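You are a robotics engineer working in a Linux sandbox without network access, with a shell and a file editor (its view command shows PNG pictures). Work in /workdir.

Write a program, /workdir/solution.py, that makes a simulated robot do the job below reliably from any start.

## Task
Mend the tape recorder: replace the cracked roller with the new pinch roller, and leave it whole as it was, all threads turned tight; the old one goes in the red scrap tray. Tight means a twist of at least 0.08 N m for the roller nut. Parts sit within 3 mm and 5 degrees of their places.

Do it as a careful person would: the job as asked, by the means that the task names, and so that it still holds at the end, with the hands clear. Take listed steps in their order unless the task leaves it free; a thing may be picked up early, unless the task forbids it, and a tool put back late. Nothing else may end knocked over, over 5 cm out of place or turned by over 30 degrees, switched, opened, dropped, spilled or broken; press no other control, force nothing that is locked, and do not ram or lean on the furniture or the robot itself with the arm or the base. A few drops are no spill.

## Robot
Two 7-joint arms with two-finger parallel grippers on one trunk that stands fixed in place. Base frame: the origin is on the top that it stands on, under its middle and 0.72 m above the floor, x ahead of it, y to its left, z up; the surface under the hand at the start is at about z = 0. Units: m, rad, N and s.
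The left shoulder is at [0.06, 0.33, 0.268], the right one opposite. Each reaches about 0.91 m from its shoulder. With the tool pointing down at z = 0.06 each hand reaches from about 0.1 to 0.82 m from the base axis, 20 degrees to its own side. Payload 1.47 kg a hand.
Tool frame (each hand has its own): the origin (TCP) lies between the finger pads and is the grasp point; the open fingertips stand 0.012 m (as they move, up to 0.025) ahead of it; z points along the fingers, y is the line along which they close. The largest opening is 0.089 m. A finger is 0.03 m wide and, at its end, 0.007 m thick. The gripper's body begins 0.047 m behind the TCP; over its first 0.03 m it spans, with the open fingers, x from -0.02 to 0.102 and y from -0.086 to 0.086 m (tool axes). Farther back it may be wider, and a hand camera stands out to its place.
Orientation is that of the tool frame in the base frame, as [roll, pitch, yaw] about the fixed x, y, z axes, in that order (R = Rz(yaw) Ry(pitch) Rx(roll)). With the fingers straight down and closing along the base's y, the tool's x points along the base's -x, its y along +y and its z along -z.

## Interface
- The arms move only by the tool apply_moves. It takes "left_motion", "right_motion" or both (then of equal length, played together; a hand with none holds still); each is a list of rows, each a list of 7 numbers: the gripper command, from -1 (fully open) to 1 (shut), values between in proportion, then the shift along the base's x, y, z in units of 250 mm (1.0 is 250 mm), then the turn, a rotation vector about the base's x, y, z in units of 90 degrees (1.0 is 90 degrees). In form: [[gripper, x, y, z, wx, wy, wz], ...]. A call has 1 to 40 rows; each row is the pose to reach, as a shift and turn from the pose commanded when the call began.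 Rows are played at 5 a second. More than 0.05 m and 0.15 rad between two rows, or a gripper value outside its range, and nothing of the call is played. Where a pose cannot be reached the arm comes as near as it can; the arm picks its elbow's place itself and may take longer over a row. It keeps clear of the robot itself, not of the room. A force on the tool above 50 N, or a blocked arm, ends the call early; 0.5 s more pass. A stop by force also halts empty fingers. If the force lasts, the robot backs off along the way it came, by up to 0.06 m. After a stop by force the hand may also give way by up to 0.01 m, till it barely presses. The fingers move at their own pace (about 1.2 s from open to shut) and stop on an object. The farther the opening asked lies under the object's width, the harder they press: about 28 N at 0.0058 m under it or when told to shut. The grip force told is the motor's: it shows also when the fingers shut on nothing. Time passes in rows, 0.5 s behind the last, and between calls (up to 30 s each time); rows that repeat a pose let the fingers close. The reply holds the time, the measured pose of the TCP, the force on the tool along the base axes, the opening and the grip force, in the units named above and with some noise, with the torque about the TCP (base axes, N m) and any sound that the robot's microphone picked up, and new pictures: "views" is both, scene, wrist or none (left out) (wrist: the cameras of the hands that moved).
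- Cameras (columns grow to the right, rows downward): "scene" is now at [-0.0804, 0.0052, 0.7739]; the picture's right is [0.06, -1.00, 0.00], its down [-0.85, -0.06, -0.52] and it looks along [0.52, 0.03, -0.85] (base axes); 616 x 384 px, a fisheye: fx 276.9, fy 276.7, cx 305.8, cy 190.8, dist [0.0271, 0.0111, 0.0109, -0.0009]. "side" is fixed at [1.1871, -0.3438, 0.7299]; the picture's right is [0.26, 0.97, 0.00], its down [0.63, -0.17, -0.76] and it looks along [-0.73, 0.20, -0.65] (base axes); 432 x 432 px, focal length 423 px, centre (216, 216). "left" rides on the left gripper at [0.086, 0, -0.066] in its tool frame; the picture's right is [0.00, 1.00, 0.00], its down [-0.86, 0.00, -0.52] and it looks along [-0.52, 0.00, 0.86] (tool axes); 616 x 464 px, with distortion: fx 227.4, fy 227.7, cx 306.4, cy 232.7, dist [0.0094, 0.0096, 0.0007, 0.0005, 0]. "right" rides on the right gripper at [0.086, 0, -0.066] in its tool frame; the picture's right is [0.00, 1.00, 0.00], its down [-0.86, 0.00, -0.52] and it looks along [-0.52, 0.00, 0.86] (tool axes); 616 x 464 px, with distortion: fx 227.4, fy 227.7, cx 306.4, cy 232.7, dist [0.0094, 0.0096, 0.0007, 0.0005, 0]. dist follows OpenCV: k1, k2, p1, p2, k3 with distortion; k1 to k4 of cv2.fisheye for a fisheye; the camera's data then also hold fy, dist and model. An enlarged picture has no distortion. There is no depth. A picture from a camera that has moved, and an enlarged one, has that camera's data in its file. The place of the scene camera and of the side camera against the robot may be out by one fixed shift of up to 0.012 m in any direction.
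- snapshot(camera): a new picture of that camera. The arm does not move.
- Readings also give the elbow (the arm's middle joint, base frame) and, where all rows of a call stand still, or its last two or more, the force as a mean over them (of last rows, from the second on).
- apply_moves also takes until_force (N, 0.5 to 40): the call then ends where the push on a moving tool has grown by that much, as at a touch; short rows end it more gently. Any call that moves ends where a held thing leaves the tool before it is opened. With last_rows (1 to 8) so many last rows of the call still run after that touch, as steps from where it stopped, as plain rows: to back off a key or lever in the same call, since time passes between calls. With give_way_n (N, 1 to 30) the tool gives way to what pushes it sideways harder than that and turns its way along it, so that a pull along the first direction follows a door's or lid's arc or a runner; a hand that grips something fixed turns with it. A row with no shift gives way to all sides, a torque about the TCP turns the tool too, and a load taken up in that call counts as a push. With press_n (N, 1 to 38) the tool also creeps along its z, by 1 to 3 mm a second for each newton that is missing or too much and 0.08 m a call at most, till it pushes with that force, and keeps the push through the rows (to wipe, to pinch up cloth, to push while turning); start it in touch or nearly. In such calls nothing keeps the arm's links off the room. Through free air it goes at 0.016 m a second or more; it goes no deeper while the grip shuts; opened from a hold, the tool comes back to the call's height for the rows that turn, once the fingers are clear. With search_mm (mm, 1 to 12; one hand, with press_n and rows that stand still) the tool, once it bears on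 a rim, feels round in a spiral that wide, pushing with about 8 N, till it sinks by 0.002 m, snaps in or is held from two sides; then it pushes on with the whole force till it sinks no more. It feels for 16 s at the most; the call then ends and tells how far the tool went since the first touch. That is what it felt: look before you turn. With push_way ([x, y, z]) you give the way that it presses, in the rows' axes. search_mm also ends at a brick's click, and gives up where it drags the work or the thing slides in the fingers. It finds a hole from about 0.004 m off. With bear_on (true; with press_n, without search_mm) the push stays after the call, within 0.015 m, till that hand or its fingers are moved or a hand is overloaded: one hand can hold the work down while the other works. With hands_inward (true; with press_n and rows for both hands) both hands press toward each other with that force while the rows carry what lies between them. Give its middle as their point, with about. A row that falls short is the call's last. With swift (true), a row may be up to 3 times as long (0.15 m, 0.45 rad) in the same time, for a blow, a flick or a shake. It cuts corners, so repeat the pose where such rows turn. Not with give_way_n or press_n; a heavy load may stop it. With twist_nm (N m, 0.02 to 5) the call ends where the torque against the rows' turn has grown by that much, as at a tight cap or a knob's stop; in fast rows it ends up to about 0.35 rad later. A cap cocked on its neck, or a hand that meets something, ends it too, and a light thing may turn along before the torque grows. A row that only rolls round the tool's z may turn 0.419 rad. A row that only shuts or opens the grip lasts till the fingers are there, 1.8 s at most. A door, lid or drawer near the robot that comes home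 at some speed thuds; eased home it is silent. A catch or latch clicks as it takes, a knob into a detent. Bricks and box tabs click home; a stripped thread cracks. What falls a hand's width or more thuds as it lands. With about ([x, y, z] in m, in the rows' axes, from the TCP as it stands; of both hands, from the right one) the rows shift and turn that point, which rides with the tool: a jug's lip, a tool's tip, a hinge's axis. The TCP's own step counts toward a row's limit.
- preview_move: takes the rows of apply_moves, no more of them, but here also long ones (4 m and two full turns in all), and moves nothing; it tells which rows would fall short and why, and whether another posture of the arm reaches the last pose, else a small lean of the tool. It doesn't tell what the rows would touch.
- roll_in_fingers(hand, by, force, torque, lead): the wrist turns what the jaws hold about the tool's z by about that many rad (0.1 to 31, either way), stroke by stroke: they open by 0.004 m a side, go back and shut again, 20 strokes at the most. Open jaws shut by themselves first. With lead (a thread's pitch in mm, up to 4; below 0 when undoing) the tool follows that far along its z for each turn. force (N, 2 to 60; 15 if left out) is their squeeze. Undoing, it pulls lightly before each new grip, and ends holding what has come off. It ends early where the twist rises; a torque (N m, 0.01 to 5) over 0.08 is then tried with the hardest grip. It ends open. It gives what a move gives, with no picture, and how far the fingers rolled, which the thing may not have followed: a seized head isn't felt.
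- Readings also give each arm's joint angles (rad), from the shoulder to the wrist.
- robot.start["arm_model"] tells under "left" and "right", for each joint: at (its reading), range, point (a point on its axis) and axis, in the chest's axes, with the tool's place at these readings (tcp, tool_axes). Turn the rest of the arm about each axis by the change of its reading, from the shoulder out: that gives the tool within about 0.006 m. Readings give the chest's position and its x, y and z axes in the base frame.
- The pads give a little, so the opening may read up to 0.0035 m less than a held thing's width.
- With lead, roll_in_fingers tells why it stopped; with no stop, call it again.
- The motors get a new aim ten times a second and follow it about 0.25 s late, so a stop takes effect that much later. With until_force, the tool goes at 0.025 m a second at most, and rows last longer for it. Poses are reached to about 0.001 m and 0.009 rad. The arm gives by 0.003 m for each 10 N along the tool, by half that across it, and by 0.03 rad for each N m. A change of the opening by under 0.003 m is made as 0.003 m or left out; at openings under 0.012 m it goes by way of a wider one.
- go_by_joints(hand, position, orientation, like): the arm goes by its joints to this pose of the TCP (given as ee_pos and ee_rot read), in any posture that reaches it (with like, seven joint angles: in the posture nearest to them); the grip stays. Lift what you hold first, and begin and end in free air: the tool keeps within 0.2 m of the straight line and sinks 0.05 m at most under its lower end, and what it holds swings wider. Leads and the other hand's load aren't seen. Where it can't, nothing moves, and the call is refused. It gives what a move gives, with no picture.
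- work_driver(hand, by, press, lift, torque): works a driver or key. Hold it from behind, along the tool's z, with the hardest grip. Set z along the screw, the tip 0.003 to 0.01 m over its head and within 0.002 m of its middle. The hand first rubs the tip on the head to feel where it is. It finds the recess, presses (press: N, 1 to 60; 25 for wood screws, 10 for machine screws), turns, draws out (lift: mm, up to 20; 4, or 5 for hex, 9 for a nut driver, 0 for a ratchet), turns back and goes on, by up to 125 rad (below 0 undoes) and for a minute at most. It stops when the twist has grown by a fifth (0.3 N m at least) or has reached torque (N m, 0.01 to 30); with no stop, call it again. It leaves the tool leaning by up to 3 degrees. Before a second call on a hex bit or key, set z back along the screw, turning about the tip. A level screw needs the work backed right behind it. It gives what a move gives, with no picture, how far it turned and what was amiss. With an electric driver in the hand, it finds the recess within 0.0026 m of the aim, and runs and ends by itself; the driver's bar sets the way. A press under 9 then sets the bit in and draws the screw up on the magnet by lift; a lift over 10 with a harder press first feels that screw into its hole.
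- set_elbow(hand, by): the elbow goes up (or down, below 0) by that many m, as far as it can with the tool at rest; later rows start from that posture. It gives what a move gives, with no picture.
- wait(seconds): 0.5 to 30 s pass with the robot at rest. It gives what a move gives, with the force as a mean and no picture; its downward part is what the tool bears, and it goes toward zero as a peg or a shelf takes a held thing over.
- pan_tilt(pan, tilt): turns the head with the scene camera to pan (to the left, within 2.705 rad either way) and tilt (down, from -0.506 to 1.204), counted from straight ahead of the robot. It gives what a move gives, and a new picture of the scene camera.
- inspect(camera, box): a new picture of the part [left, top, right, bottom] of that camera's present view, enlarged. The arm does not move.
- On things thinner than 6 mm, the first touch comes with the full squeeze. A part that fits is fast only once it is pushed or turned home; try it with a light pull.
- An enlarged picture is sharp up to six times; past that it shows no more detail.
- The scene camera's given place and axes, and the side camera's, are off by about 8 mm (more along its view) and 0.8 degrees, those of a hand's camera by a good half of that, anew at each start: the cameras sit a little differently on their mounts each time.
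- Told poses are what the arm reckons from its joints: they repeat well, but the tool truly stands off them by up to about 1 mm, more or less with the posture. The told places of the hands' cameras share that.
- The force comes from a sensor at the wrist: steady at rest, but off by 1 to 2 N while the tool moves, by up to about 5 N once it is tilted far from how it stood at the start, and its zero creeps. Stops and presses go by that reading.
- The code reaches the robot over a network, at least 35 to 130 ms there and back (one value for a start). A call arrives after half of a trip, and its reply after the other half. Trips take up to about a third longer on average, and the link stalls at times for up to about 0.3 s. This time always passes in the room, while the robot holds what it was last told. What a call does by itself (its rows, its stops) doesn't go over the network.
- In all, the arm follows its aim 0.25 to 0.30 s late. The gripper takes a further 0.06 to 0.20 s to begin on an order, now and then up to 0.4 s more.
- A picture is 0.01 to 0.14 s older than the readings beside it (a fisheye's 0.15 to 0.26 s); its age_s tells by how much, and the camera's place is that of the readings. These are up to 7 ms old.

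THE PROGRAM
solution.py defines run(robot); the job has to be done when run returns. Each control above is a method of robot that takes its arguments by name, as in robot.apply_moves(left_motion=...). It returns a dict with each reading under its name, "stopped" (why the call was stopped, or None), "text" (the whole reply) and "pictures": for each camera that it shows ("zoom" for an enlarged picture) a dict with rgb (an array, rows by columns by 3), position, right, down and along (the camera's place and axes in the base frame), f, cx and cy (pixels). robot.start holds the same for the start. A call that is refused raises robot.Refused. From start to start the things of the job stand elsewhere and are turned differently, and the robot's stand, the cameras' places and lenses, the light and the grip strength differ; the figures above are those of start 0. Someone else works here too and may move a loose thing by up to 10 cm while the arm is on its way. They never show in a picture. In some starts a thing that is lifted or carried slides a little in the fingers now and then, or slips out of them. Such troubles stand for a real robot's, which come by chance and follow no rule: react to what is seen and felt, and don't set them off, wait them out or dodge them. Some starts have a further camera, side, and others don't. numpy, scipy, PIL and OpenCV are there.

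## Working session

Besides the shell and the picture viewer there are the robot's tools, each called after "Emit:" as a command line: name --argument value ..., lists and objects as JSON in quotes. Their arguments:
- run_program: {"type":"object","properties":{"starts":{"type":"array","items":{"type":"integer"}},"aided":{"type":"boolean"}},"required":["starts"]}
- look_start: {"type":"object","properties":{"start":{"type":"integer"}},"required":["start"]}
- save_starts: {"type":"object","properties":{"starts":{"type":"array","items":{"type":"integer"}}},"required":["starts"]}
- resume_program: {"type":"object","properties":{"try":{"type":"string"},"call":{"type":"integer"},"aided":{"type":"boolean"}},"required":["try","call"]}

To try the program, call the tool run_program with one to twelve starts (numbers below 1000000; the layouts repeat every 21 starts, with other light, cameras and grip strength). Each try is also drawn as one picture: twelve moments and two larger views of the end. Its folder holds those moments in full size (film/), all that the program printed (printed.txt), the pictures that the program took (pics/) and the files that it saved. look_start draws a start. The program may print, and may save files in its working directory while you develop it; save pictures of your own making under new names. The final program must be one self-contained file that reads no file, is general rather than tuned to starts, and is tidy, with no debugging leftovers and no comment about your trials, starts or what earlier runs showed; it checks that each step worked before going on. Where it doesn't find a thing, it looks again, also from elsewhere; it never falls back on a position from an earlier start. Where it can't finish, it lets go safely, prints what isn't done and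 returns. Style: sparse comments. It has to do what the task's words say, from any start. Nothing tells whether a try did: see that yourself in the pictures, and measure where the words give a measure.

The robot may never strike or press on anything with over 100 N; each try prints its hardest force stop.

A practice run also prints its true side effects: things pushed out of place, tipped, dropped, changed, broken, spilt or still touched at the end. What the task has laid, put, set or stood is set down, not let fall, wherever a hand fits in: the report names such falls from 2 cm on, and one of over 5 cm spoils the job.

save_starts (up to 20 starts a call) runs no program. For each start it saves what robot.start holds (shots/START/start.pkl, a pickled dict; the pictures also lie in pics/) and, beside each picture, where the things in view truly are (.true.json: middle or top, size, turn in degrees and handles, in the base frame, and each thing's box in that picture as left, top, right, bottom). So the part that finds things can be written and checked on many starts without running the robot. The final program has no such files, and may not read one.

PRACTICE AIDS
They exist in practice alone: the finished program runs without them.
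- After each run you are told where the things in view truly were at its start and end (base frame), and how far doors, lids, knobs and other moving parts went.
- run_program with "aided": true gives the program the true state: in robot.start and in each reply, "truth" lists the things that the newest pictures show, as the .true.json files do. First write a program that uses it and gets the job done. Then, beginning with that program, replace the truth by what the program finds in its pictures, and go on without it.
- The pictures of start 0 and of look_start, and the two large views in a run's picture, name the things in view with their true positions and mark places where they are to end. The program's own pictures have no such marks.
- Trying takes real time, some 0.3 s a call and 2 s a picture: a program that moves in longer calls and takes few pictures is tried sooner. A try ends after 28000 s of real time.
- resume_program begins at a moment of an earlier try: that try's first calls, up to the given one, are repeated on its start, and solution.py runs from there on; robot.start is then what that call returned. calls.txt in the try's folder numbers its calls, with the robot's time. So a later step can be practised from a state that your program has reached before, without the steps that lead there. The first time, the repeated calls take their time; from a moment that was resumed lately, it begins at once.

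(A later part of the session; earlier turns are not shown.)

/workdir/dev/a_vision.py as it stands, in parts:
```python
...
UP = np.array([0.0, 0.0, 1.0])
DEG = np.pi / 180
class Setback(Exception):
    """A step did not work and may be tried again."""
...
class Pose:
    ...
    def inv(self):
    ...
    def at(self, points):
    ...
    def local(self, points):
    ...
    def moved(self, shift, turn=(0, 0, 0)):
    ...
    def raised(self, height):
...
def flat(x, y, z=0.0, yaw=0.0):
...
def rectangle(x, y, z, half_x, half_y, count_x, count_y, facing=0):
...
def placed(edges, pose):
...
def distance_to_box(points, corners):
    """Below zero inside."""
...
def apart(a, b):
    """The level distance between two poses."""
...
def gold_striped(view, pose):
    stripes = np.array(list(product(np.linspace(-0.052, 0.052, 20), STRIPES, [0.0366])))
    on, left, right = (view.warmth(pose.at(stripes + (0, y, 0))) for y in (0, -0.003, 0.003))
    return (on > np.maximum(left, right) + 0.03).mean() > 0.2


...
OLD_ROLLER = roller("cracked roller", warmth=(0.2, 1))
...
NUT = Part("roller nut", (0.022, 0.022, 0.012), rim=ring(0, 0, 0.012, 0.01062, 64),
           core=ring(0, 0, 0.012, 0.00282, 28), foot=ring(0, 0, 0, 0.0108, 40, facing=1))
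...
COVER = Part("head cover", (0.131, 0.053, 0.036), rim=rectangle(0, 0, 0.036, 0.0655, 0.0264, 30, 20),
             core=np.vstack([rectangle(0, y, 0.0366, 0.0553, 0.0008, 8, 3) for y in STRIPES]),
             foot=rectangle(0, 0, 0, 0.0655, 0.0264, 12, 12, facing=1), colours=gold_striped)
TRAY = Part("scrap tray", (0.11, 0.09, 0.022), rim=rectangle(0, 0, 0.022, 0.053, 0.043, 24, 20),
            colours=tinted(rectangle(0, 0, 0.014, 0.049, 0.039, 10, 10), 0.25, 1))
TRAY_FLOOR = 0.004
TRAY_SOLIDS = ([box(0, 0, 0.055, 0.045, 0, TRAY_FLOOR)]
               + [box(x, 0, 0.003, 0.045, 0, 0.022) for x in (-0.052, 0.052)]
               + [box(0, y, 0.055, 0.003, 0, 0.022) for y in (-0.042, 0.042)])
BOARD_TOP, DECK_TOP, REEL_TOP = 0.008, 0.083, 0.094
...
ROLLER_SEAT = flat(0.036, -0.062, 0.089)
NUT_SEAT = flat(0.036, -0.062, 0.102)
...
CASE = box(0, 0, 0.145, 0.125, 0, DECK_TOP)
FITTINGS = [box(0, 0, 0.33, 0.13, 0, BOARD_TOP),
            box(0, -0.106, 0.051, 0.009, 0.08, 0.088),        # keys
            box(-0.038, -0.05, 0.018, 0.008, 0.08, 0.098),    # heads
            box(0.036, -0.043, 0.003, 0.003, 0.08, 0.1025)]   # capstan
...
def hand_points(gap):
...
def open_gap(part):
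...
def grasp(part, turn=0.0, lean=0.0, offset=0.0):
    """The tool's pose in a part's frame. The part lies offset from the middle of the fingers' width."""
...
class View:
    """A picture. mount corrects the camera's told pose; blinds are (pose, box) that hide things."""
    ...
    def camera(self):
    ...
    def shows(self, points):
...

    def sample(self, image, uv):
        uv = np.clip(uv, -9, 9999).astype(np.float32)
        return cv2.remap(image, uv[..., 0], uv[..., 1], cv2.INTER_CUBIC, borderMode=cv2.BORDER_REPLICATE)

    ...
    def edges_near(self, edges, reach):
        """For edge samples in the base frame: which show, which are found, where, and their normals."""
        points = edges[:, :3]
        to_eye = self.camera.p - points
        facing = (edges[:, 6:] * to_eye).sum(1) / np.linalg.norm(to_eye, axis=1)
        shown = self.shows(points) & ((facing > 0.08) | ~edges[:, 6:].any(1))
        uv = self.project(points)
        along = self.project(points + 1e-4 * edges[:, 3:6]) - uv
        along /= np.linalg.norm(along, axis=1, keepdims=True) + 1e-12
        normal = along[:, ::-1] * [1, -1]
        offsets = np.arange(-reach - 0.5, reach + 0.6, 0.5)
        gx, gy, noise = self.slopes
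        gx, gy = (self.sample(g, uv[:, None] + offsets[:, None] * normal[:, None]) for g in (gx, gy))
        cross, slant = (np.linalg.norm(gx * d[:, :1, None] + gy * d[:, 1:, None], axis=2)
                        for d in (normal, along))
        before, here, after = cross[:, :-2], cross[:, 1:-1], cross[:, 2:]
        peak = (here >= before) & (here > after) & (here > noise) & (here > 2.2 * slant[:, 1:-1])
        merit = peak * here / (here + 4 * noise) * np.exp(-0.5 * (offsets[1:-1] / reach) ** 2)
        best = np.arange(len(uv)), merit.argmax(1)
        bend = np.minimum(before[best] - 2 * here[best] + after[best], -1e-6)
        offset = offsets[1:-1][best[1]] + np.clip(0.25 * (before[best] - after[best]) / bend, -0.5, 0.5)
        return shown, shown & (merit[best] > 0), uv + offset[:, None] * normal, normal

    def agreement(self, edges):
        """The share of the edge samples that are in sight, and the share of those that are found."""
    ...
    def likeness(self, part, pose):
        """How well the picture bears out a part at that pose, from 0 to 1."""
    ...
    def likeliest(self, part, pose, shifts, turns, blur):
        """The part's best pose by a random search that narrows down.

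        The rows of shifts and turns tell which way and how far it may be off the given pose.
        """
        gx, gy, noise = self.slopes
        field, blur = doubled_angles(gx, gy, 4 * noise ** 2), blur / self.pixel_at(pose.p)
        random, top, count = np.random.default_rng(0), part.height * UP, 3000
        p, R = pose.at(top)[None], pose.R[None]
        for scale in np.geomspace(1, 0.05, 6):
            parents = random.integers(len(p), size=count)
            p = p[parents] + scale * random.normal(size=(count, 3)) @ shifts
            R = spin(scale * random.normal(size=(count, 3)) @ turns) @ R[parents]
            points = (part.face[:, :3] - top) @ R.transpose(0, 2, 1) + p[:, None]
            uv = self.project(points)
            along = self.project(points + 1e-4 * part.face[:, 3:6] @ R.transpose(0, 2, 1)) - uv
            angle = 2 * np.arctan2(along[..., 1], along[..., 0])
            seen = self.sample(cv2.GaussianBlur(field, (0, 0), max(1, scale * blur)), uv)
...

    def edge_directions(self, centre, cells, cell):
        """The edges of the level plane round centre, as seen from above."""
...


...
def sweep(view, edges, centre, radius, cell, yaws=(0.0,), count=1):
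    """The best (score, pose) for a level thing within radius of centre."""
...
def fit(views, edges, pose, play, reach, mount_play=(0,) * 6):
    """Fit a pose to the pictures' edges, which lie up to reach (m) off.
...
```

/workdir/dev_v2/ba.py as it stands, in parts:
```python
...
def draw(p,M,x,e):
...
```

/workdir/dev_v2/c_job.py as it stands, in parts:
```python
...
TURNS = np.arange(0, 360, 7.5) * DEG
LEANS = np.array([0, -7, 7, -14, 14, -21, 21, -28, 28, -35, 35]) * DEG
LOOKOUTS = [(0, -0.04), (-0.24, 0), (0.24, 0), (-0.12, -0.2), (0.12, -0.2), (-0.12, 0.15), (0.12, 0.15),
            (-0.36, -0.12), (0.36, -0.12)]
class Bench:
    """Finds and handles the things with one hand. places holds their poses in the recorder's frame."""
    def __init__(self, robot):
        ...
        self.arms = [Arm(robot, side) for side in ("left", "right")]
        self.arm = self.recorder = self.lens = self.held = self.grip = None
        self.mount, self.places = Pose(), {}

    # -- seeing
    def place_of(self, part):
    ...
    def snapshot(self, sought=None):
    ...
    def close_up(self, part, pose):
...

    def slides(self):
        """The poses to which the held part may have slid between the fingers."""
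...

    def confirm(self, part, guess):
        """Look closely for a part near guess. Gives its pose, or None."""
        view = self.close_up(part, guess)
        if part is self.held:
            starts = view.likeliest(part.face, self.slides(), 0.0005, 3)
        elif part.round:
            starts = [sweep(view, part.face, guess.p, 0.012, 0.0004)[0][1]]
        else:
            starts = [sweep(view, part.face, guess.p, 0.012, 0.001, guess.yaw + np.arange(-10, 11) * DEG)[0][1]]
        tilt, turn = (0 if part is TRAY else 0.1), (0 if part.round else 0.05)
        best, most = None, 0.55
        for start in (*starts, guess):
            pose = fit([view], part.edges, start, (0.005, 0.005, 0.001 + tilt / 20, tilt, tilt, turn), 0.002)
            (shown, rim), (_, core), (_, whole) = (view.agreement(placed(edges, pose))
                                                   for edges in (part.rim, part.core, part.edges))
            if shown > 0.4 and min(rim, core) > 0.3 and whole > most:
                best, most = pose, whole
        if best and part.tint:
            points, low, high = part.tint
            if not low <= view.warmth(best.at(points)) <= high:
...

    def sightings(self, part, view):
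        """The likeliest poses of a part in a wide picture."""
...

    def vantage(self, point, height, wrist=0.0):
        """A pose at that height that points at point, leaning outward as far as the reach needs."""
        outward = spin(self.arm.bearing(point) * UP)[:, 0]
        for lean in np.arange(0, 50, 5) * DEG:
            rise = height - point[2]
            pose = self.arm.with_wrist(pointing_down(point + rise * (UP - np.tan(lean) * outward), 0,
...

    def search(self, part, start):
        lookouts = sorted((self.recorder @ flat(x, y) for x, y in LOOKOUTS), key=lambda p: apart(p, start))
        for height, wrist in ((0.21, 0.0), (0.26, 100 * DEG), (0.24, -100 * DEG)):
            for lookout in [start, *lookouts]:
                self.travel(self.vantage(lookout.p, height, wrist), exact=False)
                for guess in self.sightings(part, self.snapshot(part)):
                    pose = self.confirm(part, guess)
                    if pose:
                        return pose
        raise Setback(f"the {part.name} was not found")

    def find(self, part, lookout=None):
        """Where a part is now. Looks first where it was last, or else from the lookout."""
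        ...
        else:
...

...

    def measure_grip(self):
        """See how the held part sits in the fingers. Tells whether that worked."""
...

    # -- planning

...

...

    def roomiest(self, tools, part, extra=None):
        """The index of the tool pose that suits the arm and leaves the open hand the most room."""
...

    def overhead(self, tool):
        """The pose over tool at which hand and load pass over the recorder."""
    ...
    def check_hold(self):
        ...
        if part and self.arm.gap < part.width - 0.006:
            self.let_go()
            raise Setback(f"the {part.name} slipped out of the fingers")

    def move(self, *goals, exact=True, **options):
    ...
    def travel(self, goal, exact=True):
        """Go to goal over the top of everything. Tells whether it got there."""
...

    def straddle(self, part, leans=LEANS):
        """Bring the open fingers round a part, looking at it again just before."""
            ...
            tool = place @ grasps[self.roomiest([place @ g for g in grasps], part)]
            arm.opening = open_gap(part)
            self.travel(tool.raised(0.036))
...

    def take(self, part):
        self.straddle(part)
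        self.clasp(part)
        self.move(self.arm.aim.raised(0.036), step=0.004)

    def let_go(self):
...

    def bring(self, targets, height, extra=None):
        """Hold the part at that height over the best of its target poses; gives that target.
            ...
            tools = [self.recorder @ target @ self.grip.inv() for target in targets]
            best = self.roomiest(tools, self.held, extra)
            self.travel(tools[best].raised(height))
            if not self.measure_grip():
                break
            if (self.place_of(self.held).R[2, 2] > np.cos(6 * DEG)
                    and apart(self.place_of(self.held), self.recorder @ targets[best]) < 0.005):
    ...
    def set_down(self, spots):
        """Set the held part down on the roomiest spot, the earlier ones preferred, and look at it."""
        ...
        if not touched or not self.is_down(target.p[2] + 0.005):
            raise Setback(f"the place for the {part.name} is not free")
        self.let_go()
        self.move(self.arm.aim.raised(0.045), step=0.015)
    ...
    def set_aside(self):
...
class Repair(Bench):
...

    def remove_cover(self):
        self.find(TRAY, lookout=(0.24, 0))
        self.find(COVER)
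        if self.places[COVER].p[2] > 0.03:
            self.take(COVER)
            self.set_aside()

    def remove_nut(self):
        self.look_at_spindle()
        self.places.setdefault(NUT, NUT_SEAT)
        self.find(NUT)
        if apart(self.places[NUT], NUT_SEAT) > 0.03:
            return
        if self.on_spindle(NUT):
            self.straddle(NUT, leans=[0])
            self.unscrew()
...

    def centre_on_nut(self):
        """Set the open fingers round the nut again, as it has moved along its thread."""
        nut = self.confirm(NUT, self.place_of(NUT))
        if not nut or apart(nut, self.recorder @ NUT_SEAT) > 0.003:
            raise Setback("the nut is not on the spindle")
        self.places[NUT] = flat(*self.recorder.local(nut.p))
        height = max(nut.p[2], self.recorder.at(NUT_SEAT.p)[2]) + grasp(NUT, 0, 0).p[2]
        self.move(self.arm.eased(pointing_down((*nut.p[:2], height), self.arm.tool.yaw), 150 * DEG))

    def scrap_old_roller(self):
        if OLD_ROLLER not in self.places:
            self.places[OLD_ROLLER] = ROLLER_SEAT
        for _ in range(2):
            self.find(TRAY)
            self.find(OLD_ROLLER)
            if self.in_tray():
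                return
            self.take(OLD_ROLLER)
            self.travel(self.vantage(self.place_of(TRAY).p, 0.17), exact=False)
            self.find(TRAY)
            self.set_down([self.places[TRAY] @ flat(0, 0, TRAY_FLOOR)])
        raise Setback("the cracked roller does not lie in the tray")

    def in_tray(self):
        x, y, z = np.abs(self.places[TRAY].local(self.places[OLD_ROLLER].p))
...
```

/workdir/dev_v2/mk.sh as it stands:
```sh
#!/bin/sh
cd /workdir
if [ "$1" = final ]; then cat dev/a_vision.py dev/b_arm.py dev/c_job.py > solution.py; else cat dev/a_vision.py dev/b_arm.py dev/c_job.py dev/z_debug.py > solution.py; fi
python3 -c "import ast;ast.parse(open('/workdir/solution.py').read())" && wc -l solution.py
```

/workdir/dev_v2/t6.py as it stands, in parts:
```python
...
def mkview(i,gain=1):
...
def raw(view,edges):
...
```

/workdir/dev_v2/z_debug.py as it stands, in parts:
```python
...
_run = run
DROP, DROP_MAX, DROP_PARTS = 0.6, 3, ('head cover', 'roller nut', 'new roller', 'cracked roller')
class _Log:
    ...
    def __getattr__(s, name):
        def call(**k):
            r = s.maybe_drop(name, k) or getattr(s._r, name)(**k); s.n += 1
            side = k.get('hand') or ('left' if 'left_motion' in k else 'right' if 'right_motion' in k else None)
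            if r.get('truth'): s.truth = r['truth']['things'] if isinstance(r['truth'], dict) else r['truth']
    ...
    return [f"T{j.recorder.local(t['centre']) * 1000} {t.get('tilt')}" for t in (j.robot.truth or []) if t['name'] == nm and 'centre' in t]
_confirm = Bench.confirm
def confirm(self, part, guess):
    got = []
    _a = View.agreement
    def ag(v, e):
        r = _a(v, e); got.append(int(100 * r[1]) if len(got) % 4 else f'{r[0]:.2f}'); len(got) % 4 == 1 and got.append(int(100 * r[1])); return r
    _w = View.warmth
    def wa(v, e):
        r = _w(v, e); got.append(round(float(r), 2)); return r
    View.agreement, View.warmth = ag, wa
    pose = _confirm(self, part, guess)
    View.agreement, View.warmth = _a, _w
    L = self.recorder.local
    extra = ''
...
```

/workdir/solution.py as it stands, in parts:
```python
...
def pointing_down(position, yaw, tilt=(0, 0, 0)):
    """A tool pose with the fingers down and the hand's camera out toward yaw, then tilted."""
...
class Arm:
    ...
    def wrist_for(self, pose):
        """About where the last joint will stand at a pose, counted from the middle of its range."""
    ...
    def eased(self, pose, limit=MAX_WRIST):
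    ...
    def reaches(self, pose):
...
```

```bash
cd /workdir && cat > dev/t10.py <<'E'
exec(open('/workdir/dev/t6.py').read().split("if __name__")[0])
ims=[]
for run,n in (('022_start0',31),('022_start8',31),('023_start10',153),('023_start7',147),('024_start102',31),('024_start107',148)):
    i,=[i for i in S if i['run']==run and i['n']==n]
    view,rec,tool=mkview(i); g=rec@flat(*i['res'],i['yaw'])
    pose=fit([view],COVER.edges,g,(0.005,0.005,0.006,0.1,0.1,0.05),0.002)
    print(run,[np.round(raw(view,placed(e,pose)),2) for e in (COVER.rim,COVER.core)],view.likeness(COVER,pose),(tool.inv()@pose).p*1000)
    ims.append(draw(view,placed(COVER.edges,pose),None,2,(180,130,440,464)))
cv2.imwrite('/tmp/v/a.png',np.vstack([np.hstack(ims[:3]),np.hstack(ims[3:])]))
E
python3 dev/t10.py
```

```text
022_start0 [array([0.8 , 0.98, 0.  ]), array([1.  , 0.82, 0.02])] 0.9078404401650618 [ 0.09 -0.2  39.26]
022_start8 [array([1.  , 0.93, 0.  ]), array([1.  , 0.83, 0.03])] 0.8980582524271844 [ 0.38 -0.17 39.63]
023_start10 [array([0.91, 0.96, 0.  ]), array([1.  , 0.42, 0.47])] 0.0 [-0.26  0.5  38.62]
023_start7 [array([1.  , 0.98, 0.  ]), array([1.  , 0.82, 0.08])] 0.9325153374233128 [ 0.52 -0.09 38.83]
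024_start102 [array([1.  , 0.96, 0.  ]), array([1.  , 0.8 , 0.11])] 0.9208899876390605 [ 0.22 -0.05 39.56]
024_start107 [array([1.  , 0.93, 0.01]), array([1.  , 0.71, 0.2 ])] 0.8883248730964467 [-1.55  0.25 39.04]
```

View /tmp/v/a.png

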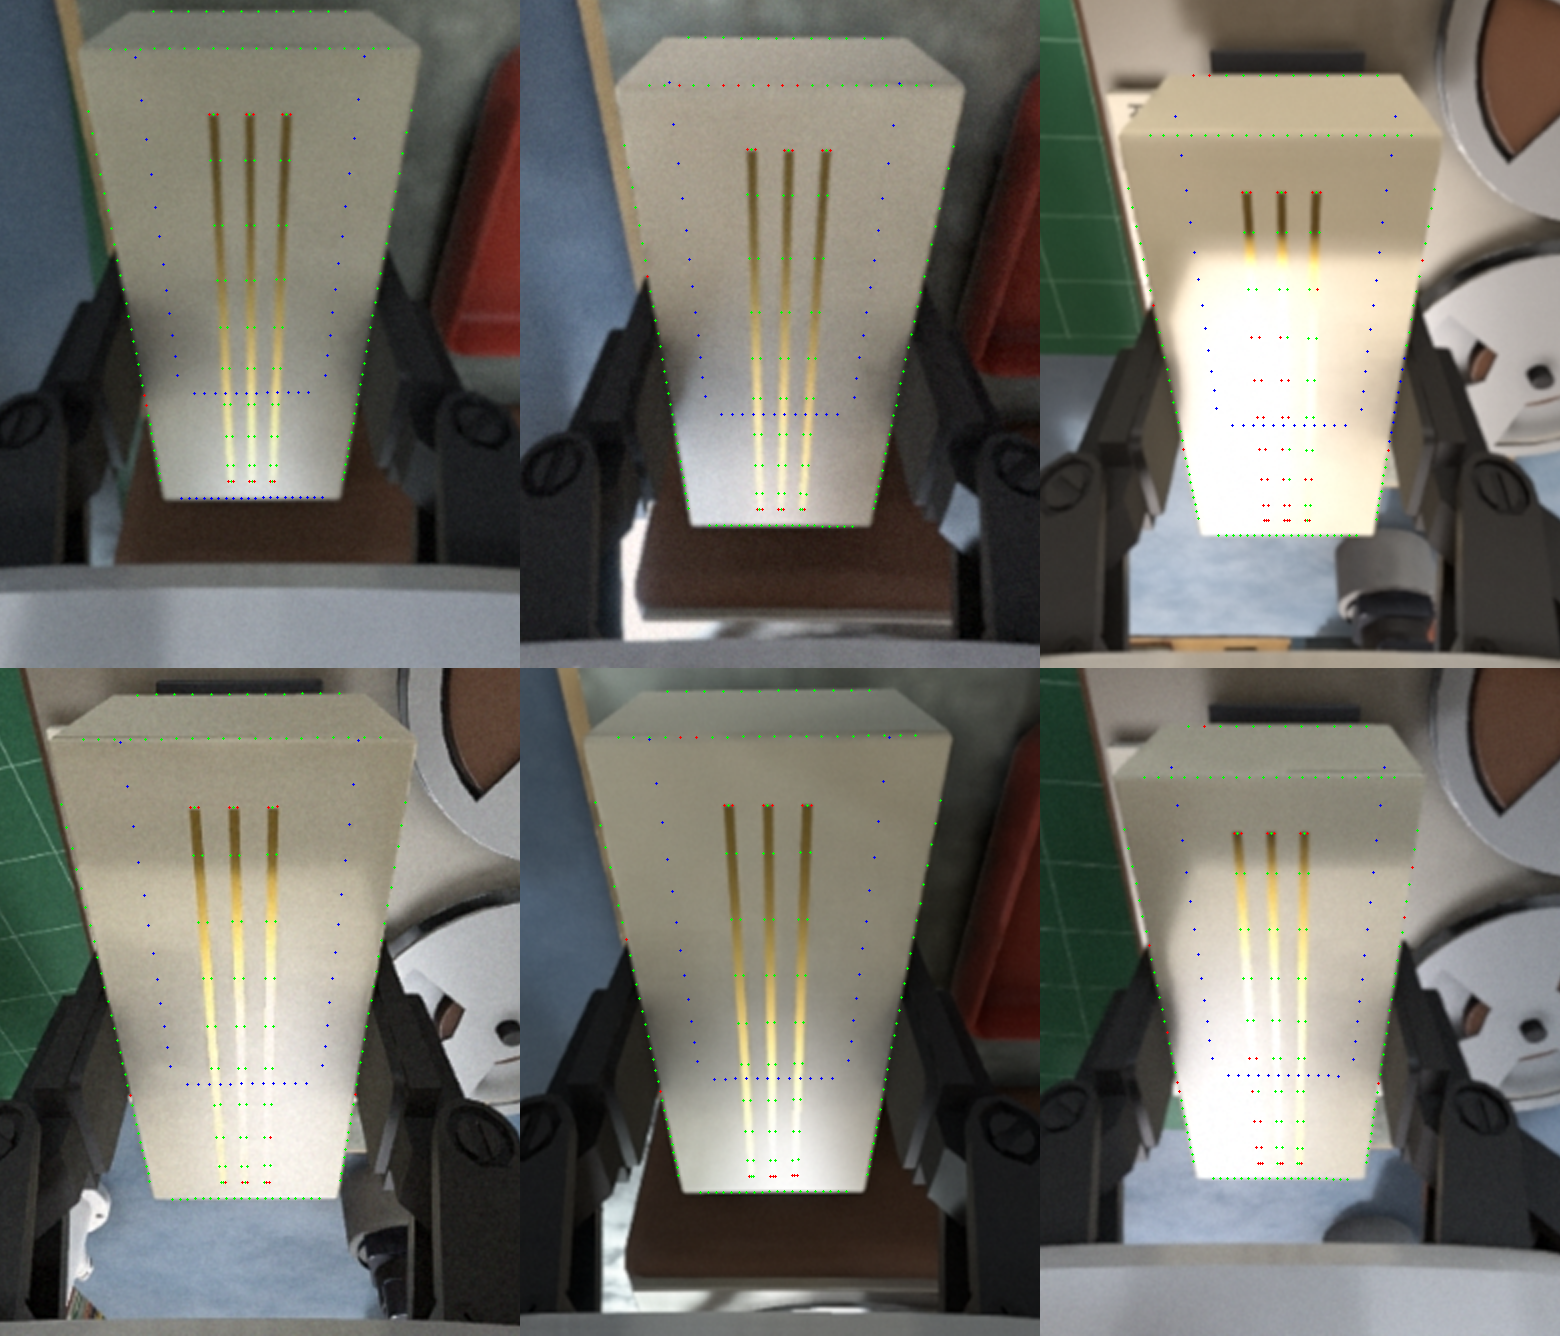

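```bash
cd /workdir && python3 - <<'E'
def sub(s,a,b):
    assert s.count(a)==1,(s.count(a),a); return s.replace(a,b)
s=open('dev/a_vision.py').read()
s=sub(s,"core=np.vstack([rectangle(0, y, 0.0366, 0.0553, 0.0008, 8, 3) for y in STRIPES]),","""core=np.vstack([rectangle(0, y, 0.0366, 0.0553, *side)
                             for y in STRIPES for side in ((0.0008, 8, 0), (0, 0, 3))]),""")
s=sub(s,".mean() > 0.2\n",".mean() > 0.12\n")
s=sub(s,'''        p, R = pose.at(top)[None], pose.R[None]
''','''        edges = part.edges[self.faces_us(placed(part.edges, pose))]
        p, R = pose.at(top)[None], pose.R[None]
''')
s=s.replace("(part.face[:, :3] - top)","(edges[:, :3] - top)").replace("1e-4 * part.face[:, 3:6]","1e-4 * edges[:, 3:6]")
s=sub(s,'''        to_eye = self.camera.p - points
        facing = (edges[:, 6:] * to_eye).sum(1) / np.linalg.norm(to_eye, axis=1)
        shown = self.shows(points) & ((facing > 0.08) | ~edges[:, 6:].any(1))
''','''        shown = self.shows(points) & self.faces_us(edges)
''')
s=sub(s,'''    def sample(self''','''    def facing(self, points, normals):
        to_eye = self.camera.p - points
        return (normals * to_eye).sum(1) / np.linalg.norm(to_eye, axis=1)

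    def faces_us(self, edges):
        return (self.facing(edges[:, :3], edges[:, 6:]) > 0.08) | ~edges[:, 6:].any(1)

    def sample(self''')
s=sub(s,'''            to_eye = self.camera.p - p
            facing = (R[:, :, 2] * to_eye).sum(1) / np.linalg.norm(to_eye, axis=1)
            best = np.argsort(-scores * np.clip(facing, 0, 0.7) * (R[:, 2, 2] > 0.5))[:100]
''','''            scores *= np.clip(self.facing(p, R[:, :, 2]), 0, 0.7) * (R[:, 2, 2] > 0.5)
            best = np.argsort(-scores)[:100]
''')
open('dev/a_vision.py','w').write(s)
E
(BL=0.0006 python3 dev/t9.py held 1 > /tmp/o1 2>&1) & (BL=0.0012 PART=cover python3 dev/t9.py held 1; python3 dev/t9.py false 1; python3 dev/t9.py cover 1) > /tmp/o2 2>&1; wait; cat /tmp/o1 /tmp/o2
```

```text
023_start19 123 roller nut 1 err 4.3 tilt 0.5 l 0.92 was 1.3
023_start19 154 head cover 0 None was 1.4
held 282 none 1 err [1.21 2.06 2.74] l [0.8  0.88 0.93] t 0.46
stripes [0.17 0.25 0.37 0.78]
023_start19 154 head cover 0 err 4.5 tilt 0.2 l 0.88 was 1.4
held 64 none 0 err [1.17 1.88 3.33] l [0.8  0.86 0.94] t 0.41
stripes [0.17 0.25 0.35 0.78]
027_start202 265 head cover 0 err 4.4 tilt 3.1 l 0.83 was 0.0
027_start203 78 head cover 12 err 12.2 tilt 8.4 l 0.72 was 10.8
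027_start203 86 head cover 12 err 5.4 tilt 11.5 l 0.84 was 2.7
false 314 none 226 err [1.09 1.92 6.3 ] l [0.72 0.89 0.97] t 0.5
stripes [0.37 0.44 0.57 1.  ]
023_start19 170 head cover 0 err 4.3 tilt 1.1 l 0.90 was 0.8
023_start20 38 head cover 0 err 4.0 tilt 4.4 l 1.00 was 1.2
cover 197 none 0 err [1.1  1.85 2.72] l [0.78 0.87 0.98] t 0.11
stripes [0.27 0.36 0.45 1.  ]
```

```bash
cd /workdir && grep -E "track|survey|search_mm" runs/023_start19/printed.txt | cut -c1-200; python3 - <<'E'
import re,glob,numpy as np
def vec(s): return np.array([float(x) for x in s.replace('-',' -').split()])
for f in sorted(glob.glob('/workdir/runs/02[234]_*/printed.txt')):
    t=open(f).read(); a,b=t.split('  survey'); s=vec(re.search(r'\[(.*?)\]',b)[1])
    print(f[14:-12],np.round([np.abs(vec(m)-s).max() for m in re.findall(r'track \[(.*?)\]',b)],1).tolist(),end='; ')
E
```

```text
  #7 track [487.2 126.2  -2.4] 176.02 [0.92, 0.86]
  #9 track [482.  127.7  -2.1] 176.11 [0.81, 0.87]
  #11 track [484.8 126.5  -2.6] 176.04 [0.77, 0.76]
  #13 track [488.9 128.1  -2.6] 176.07 [0.93, 0.81]
  #15 track [486.1 132.3  -2.4] 175.91 [0.89, 0.83]
  survey left [484.8 129.1   0. ] 175.57 mount [ 0.2  2.9 -1. ] [-2.6 -5.1  2.9]
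  #37 track [484.6 129.2  -0. ] 175.52 [0.76, 0.89]
  #97 track [484.7 129.    0.3] 175.58 [0.59, 0.92]
   #101 t=354.8 appl 3 {'press_n': 6, 'search_mm': 3} p=[ 36.4 -62.  117.2] F=[0.4, 0.9, 0.7] Mz=0.0 gap=0.028 j7=-0.944 el=0.56 ['the left tool went since the first touch: [-0.0006, 0.0004, -0.0174]'
  #116 track [484.9 129.    0. ] 175.56 [0.6, 0.92]
   #120 t=394.0 appl 3 {'press_n': 6, 'search_mm': 3} p=[ 40.2 -64.  133.8] F=[0.6, -0.3, 0.3] Mz=-0.02 gap=0.0212 j7=-1.052 el=0.56 ['the left tool went since the first touch: [-0.0036, 0.0017, -0.00
  #122 track [482.5 130.5  -0. ] 176.16 [0.62, 0.91]
  #155 track [482.6 131.   -0.1] 176.16 [0.35, 0.83]
  #169 track [482.6 131.   -0.2] 176.21 [0.8, 0.84]
022_start0 [0.3, 0.5, 0.3, 0.3, 0.4]; 022_start12 [0.7, 0.8, 0.8, 0.5, 0.6]; 022_start13 [0.2, 0.2, 0.3, 0.5, 0.2]; 022_start18 [0.3, 0.4, 0.1, 0.4, 0.3]; 022_start3 [0.7, 0.4, 0.3, 0.9, 0.4]; 022_start5 [0.4, 0.4, 0.5, 0.6, 0.3]; 022_start8 [0.5, 0.5, 0.4, 0.8, 0.7]; 022_start9 [0.5, 0.1, 0.3, 0.4, 0.5]; 023_start10 [0.4, 0.3, 0.3, 0.7, 0.4]; 023_start14 [0.3, 0.1, 0.2, 0.4, 0.4]; 023_start15 [0.7, 0.5, 0.6, 0.8, 0.3]; 023_start16 [0.4, 0.1, 0.2, 0.6, 0.3]; 023_start17 [0.3, 0.4, 0.2, 0.3, 0.2]; 023_start19 [0.2, 0.3, 0.1, 2.3, 2.2, 2.2]; 023_start2 [0.4, 0.3, 0.2, 0.3, 0.3]; 023_start20 [0.4, 0.6, 0.2, 0.9, 0.3]; 023_start21 [0.4, 0.4, 0.2, 1.0, 0.4]; 023_start4 [0.3, 0.3, 0.2, 0.5, 0.3]; 023_start6 [0.2, 0.3, 0.3, 0.4, 0.4]; 023_start7 [0.2, 0.2, 0.3, 0.2, 0.1]; 024_start100 [0.4, 0.4, 0.3, 0.6, 0.6]; 024_start101 [0.2, 0.1, 0.2, 0.4, 0.6]; 024_start102 [0.3, 0.3, 0.2, 0.7, 0.3]; 024_start103 [0.4, 0.4, 0.5, 1.0, 0.2]; 024_start104 [0.3, 0.2, 0.1, 0.5, 0.4]; 024_start105 [0.6, 0.2, 0.3, 0.5, 0.3]; 024_start106 [0.6, 0.4, 0.3, 1.1, 0.2]; 024_start107 [0.7, 0.6, 0.6,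 0.6, 0.3]; 024_start108 [0.4, 0.4, 0.2, 1.1, 0.3]; 024_start109 [0.6, 0.3, 0.3, 0.2, 0.4]; 024_start110 [0.4, 0.3, 0.5, 0.4, 0.4, 0.5]; 024_start111 [0.3, 0.3, 0.2, 0.4, 0.1]; 
```

```bash
cd /workdir && grep -h "confirm roller nut" runs/02[234]_*/printed.txt | grep -v grip | grep -o "tilt [0-9.]*" | sort -k2 -n | tail -4 | tr '\n' ' '; grep -h -o "crowd=[0-9.]*" runs/02[234]_*/printed.txt | sort -t= -k2 -n | tail -3 | tr '\n' ' '; python3 - <<'E'
def sub(s,a,b):
    assert s.count(a)==1,(s.count(a),a); return s.replace(a,b)
def between(s,a,b,new):
    i=s.index(a); j=s.index(b,i); return s[:i]+new+s[j:]
s=open('dev/c_job.py').read()
s=sub(s,'''LEANS = np.array([0, -7, 7, -14, 14, -21, 21, -28, 28, -35, 35]) * DEG
''','''LEANS = np.array(sorted(range(-42, 43, 7), key=abs)) * DEG
HOLDS = [(lean, offset) for lean in LEANS for offset in (0, -0.009, 0.009)
         if 0.015 * np.sin(abs(lean)) - offset * np.sin(lean) < 0.0037]
WRISTS = np.array([0, 110, -110]) * DEG
''')
s=sub(s,'''        self.arm = self.recorder = self.lens = self.held = self.grip = None
        self.mount, self.places = Pose(), {}
''','''        self.arm = self.recorder = self.lens = self.held = self.grip = self.fallen = None
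        self.mount, self.places, self.taken_spots = Pose(), {}, []
''')
s=between(s,'    def slides(self):','    def sightings(','''    def confirm(self, part, guess):
        """Look closely for a part near guess. Gives its pose, or None."""
        view = self.close_up(part, guess)
        if part is self.held:
            x, y, z = self.arm.tool.R.T
            start = view.likeliest(part, guess, [0.005 * x, 0.0005 * y, 0.006 * z], [0 * x, 0.12 * y, 0 * z], 0.001)
        elif part.round:
            (_, start), = sweep(view, part.face, guess.p, 0.012, 0.0004)
        else:
            (_, start), = sweep(view, part.face, guess.p, 0.04, 0.0015, guess.yaw + np.arange(-20, 21, 2) * DEG)
        tilt, turn = (0 if part is TRAY else 0.1), (0 if part.round else 0.05)
        play = (0.005, 0.005, 0.001 + tilt / 20, tilt, tilt, turn)
        pose = max((fit([view], part.edges, pose, play, 0.002) for pose in (guess, start)),
                   key=lambda pose: view.likeness(part, pose))
        if view.likeness(part, pose) > (0.62 if part.round else 0.72):
            return pose
        return view.leaning(part, start) if part is COVER and part is not self.held else None

''')
s=sub(s,"        for lean in np.arange(0, 50, 5) * DEG:\n","        for lean in LEANS:\n")
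s=between(s,'    def search(','    def find(','''    def search(self, part, start):
        lookouts = sorted((self.recorder @ flat(x, y) for x, y in LOOKOUTS), key=lambda p: apart(p, start))
        for wrist, lookout in [*product(WRISTS, [start]), *product(WRISTS, lookouts)]:
            self.travel(self.vantage(lookout.p, 0.23 if wrist else 0.21, wrist), exact=False)
            for guess in self.sightings(part, self.snapshot(part)):
                pose = self.confirm(part, guess)
                if pose:
                    return pose
        raise Setback(f"the {part.name} was not found")

''')
s=between(s,'    # -- planning','    def overhead(','''    def study_grip(self):
        """Measure the grip, if need be with the hand turned to other light for a moment."""
        if self.measure_grip():
            return True
        here, seen = self.arm.aim, False
        for wrist in WRISTS:
            if not seen:
                self.travel(self.overhead(here).moved(0.02 * UP, (wrist - self.arm.wrist_for(here)) * UP), exact=False)
                seen = self.measure_grip()
        self.travel(here)
        return seen

    # -- planning

    def room(self, points, but):
        """How far the points stay from each solid."""
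        solids = [(Pose(), b) for b in [CASE, *FITTINGS]] + self.taken_spots
        for part, place in self.places.items():
            if part is not but:
                solids += [(place, b) for b in (TRAY_SOLIDS if part is TRAY else [part.box])]
        return np.array([distance_to_box((self.recorder @ place).local(points), b).min() for place, b in solids])

    def crowding(self, points, but):
        room = self.room(points, but)
        return (np.maximum(0, 1 - room / 0.012) ** 2 + 5 * (room < 0.0005)).sum()

    def roomiest(self, tools, part, extra):
        """The index of the tool pose that suits the arm and leaves the open hand the most room."""
        arm, costs = self.arm, {}
        for i, tool in enumerate(tools):
            if arm.reaches(tool) and arm.reaches(self.overhead(tool)):
                wrist = arm.wrist_for(tool)
                costs[i] = 2 * tool.tilt + 0.04 * wrist ** 2 + 0.03 * abs(wrist - arm.wrist) + extra[i]
        best, least, hand = None, np.inf, hand_points(open_gap(part))
        for i in sorted(costs, key=costs.get):
            if costs[i] < least:
                cost = costs[i] + self.crowding(tools[i].at(hand), part)
                if cost < least and self.room(tools[i].raised(0.025).at(hand), part).min() > 0.003:
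                    best, least = i, cost
        if best is None:
            raise Setback(f"the hand cannot get at the {part.name} or its place")
        return best

''')
s=sub(s,'''            self.let_go()
            raise Setback(f"the {part.name} slipped''','''            self.let_go()
            self.fallen = part
            raise Setback(f"the {part.name} slipped''')
s=between(s,'    def straddle(','            arm.opening = open_gap(part)','''    def straddle(self, part, holds=HOLDS):
        """Bring the open fingers round a part, looking at it again just before."""
        arm, place = self.arm, self.place_of(part)
        ways = [(turn, *hold) for turn in (TURNS if part.round else (0, np.pi)) for hold in holds]
        for _ in range(4):
            tools = [place @ grasp(part, *way) for way in ways]
            tool = tools[self.roomiest(tools, part, [50 * abs(offset) for _, _, offset in ways])]
''')
s=sub(s,'''    def take(self, part):
        self.straddle(part)
''','''    def take(self, part):
        self.fallen = None
        self.straddle(part)
''')
s=sub(s,"def bring(self, targets, height, extra=None):","def bring(self, targets, height, extra=None):")
s=sub(s,"            best = self.roomiest(tools, self.held, extra)\n","            best = self.roomiest(tools, self.held, extra or [0] * len(tools))\n")
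s=sub(s,'''            if not self.measure_grip():
                break
''','''            if not self.study_grip():
                break
''')
s=sub(s,'''            raise Setback(f"the place for the {part.name} is not free")
''','''            self.taken_spots.append((target, part.box))
            raise Setback(f"the place for the {part.name} is not free")
''')
s=sub(s,'''            if not self.measure_grip():
                raise Setback(f"the {part.name} was not made out''','''            if not self.study_grip():
                raise Setback(f"the {part.name} was not made out''')
s=between(s,'    def remove_cover(','    def remove_nut(','''    def remove_cover(self):
        self.find(TRAY, lookout=(0.24, 0))
        self.find(COVER)
        if self.fallen is COVER or not self.cover_is_aside():
            self.take(COVER)
            self.set_aside()
        if not self.cover_is_aside():
            raise Setback("the cover does not lie on the board")

    def cover_is_aside(self):
        return self.places[COVER].p[2] < BOARD_TOP + 0.008 and self.places[COVER].tilt < 6 * DEG

''')
s=s.replace("leans=[0]","holds=[(0, 0)]")
s=between(s,'    def centre_on_nut(','    def in_tray(','''    def centre_on_nut(self):
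        """Set the open fingers round the nut again, as it has moved along its thread."""
        x, y, z = self.find(NUT).p
        if apart(self.places[NUT], NUT_SEAT) > 0.003:
            raise Setback("the nut is not on the spindle")
        height = max(z, self.recorder.at(NUT_SEAT.p)[2]) + grasp(NUT).p[2]
        self.travel(self.arm.eased(pointing_down((x, y, height), self.arm.tool.yaw), 150 * DEG))

    def scrap_old_roller(self):
        self.places.setdefault(OLD_ROLLER, ROLLER_SEAT)
        self.find(TRAY)
        self.find(OLD_ROLLER)
        if self.fallen is OLD_ROLLER or not self.in_tray():
            self.take(OLD_ROLLER)
            self.travel(self.vantage(self.place_of(TRAY).p, 0.17), exact=False)
            self.find(TRAY)
            self.set_down([self.places[TRAY] @ flat(x, 0, TRAY_FLOOR) for x in (0, -0.022, 0.022)])
            self.find(TRAY)
        if not self.in_tray():
            raise Setback("the cracked roller does not lie in the tray")

''')
open('dev/c_job.py','w').write(s)

s=open('dev/a_vision.py').read()
s=sub(s,'''    def edge_directions(''','''    def leaning(self, part, level):
        """The pose of a part that lies aslant and looks somewhat like a level one there, or None."""
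        ray = (level.p - self.camera.p) / np.linalg.norm(level.p - self.camera.p)
        pose = self.likeliest(part, level, 0.012 * np.eye(3) + 0.02 * np.outer(ray, ray), np.diag([0.4, 0.4, 0.15]), 0.004)
        for reach in (0.005, 0.002):
            pose = fit([self], part.edges, pose, (0.03, 0.03, 0.03, 0.3, 0.3, 0.2), reach)
        return pose if self.likeness(part, pose) > 0.88 else None

    def edge_directions(''')
open('dev/a_vision.py','w').write(s)

s=open('dev/z_debug.py').read()
s=between(s,'_confirm = Bench.confirm','    L = self.recorder.local','''_confirm = Bench.confirm
def confirm(self, part, guess):
    got = []
    _a = View.likeness
    def ag(v, pt, ps):
        r = _a(v, pt, ps); got.append(int(100 * r) or f"({int(100 * v.agreement(placed(pt.face, ps))[1])})"); return r
    View.likeness = ag
    pose = _confirm(self, part, guess)
    View.likeness = _a
''')
s=sub(s,"DROP, DROP_MAX, DROP_PARTS = 0.6,","GAIN = 1\nDROP, DROP_MAX, DROP_PARTS = 0,")
s=sub(s,"            side = k.get('hand')","            for c, pic in (r.get('pictures') or {}).items():\n                if GAIN != 1 and c != 'scene': pic['rgb'] = np.clip(pic['rgb'] * float(GAIN), 0, 255).astype(np.uint8)\n            side = k.get('hand')")
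s=sub(s,"def roomiest(self, tools, part, extra=None):","def roomiest(self, tools, part, extra):")
open('dev/z_debug.py','w').write(s)
E
sed -i 's/\[np.round(view.agreement/[np.round(view.agreement/' dev/z_debug.py; dev/mk.sh; python3 -c "
import importlib.util,sys
sp=importlib.util.spec_from_file_location('s','/workdir/solution.py'); m=importlib.util.module_from_spec(sp); sp.loader.exec_module(m); print(len(m.HOLDS),[(round(l/m.DEG),o) for l,o in m.HOLDS])"; python3 -m pyflakes solution.py 2>&1 | head
```

```text
tilt 0.9 tilt 0.9 tilt 1.0 tilt 1.1 crowd=1.12 crowd=1.37 crowd=6.15 1261 solution.py
19 [(0, 0), (0, -0.009), (0, 0.009), (-7, 0), (-7, -0.009), (-7, 0.009), (7, 0), (7, -0.009), (7, 0.009), (-14, 0), (-14, -0.009), (14, 0), (14, 0.009), (-21, -0.009), (21, 0.009), (-28, -0.009), (28, 0.009), (-35, -0.009), (35, 0.009)]
python3.13: No module named pyflakes
```

```bash
cd /workdir && grep -B4 -A6 "crowd=6.15" runs/02[234]_*/printed.txt | cut -c1-230
```

```text
runs/024_start109/printed.txt-    sweep [(0.83, [0.231, 0.05, 0.008]), (0.48, [0.25, 0.103, 0.008]), (0.41, [0.224, 0.103, 0.008])]
runs/024_start109/printed.txt-    sweep [(0.32, [0.032, -0.023, 0.085]), (0.3, [0.133, 0.062, 0.085])]
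runs/024_start109/printed.txt-    sweep [(0.32, [0.159, 0.067, 0.102]), (0.3, [0.048, -0.007, 0.102])]
runs/024_start109/printed.txt-  #147 confirm head cover guess [230.8  50.2   7.7] -> [232.1  47.3   7.3] tilt 1.1 yaw 0.7 ['1.00', 99, 89, 95, '1.00', 99, 89, 95]  ['T[231.3  47.   25.7] 0']
runs/024_start109/printed.txt:  plan head cover p=[232.1  47.3  45.9] yaw_r=1 wrist=-110 tilt=0 crowd=6.15 extra=None cpu=0.1
runs/024_start109/printed.txt-   #148 t=548.5 appl 15  p=[232.2  47.  162.9] F=[0.2, -0.7, -0.1] Mz=0.0 gap=0.0708 j7=-1.915 el=0.56 
runs/024_start109/printed.txt-   #149 t=549.9 appl 4  p=[232.2  47.2  81.8] F=[0.1, -0.7, -0.2] Mz=0.01 gap=0.0708 j7=-1.723 el=0.54 
runs/024_start109/printed.txt-  #150 confirm head cover guess [232.1  47.3   7.3] -> [231.2  47.8   7.8] tilt 0.6 yaw 0.5 ['1.00', 97, 81, 91, '1.00', 97, 81, 91]  ['T[231.3  47.   25.7] 0']
runs/024_start109/printed.txt-   #151 t=551.2 appl 2  p=[231.   47.5  81.8] F=[0.1, -0.8, 0.0] Mz=0.01 gap=0.0708 j7=-1.724 el=0.54 
runs/024_start109/printed.txt-   #152 t=553.7 appl 9 {'until_force': 5} p=[230.8  47.7  46.6] F=[0.2, -1.0, -0.2] Mz=0.0 gap=0.0708 j7=-1.644 el=0.52 
runs/024_start109/printed.txt-   #153 t=555.6 appl 3  p=[230.8  47.9  46.8] F=[0.2, -0.9, 0.4] Mz=0.01 gap=0.0531 j7=-1.644 el=0.52 
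```

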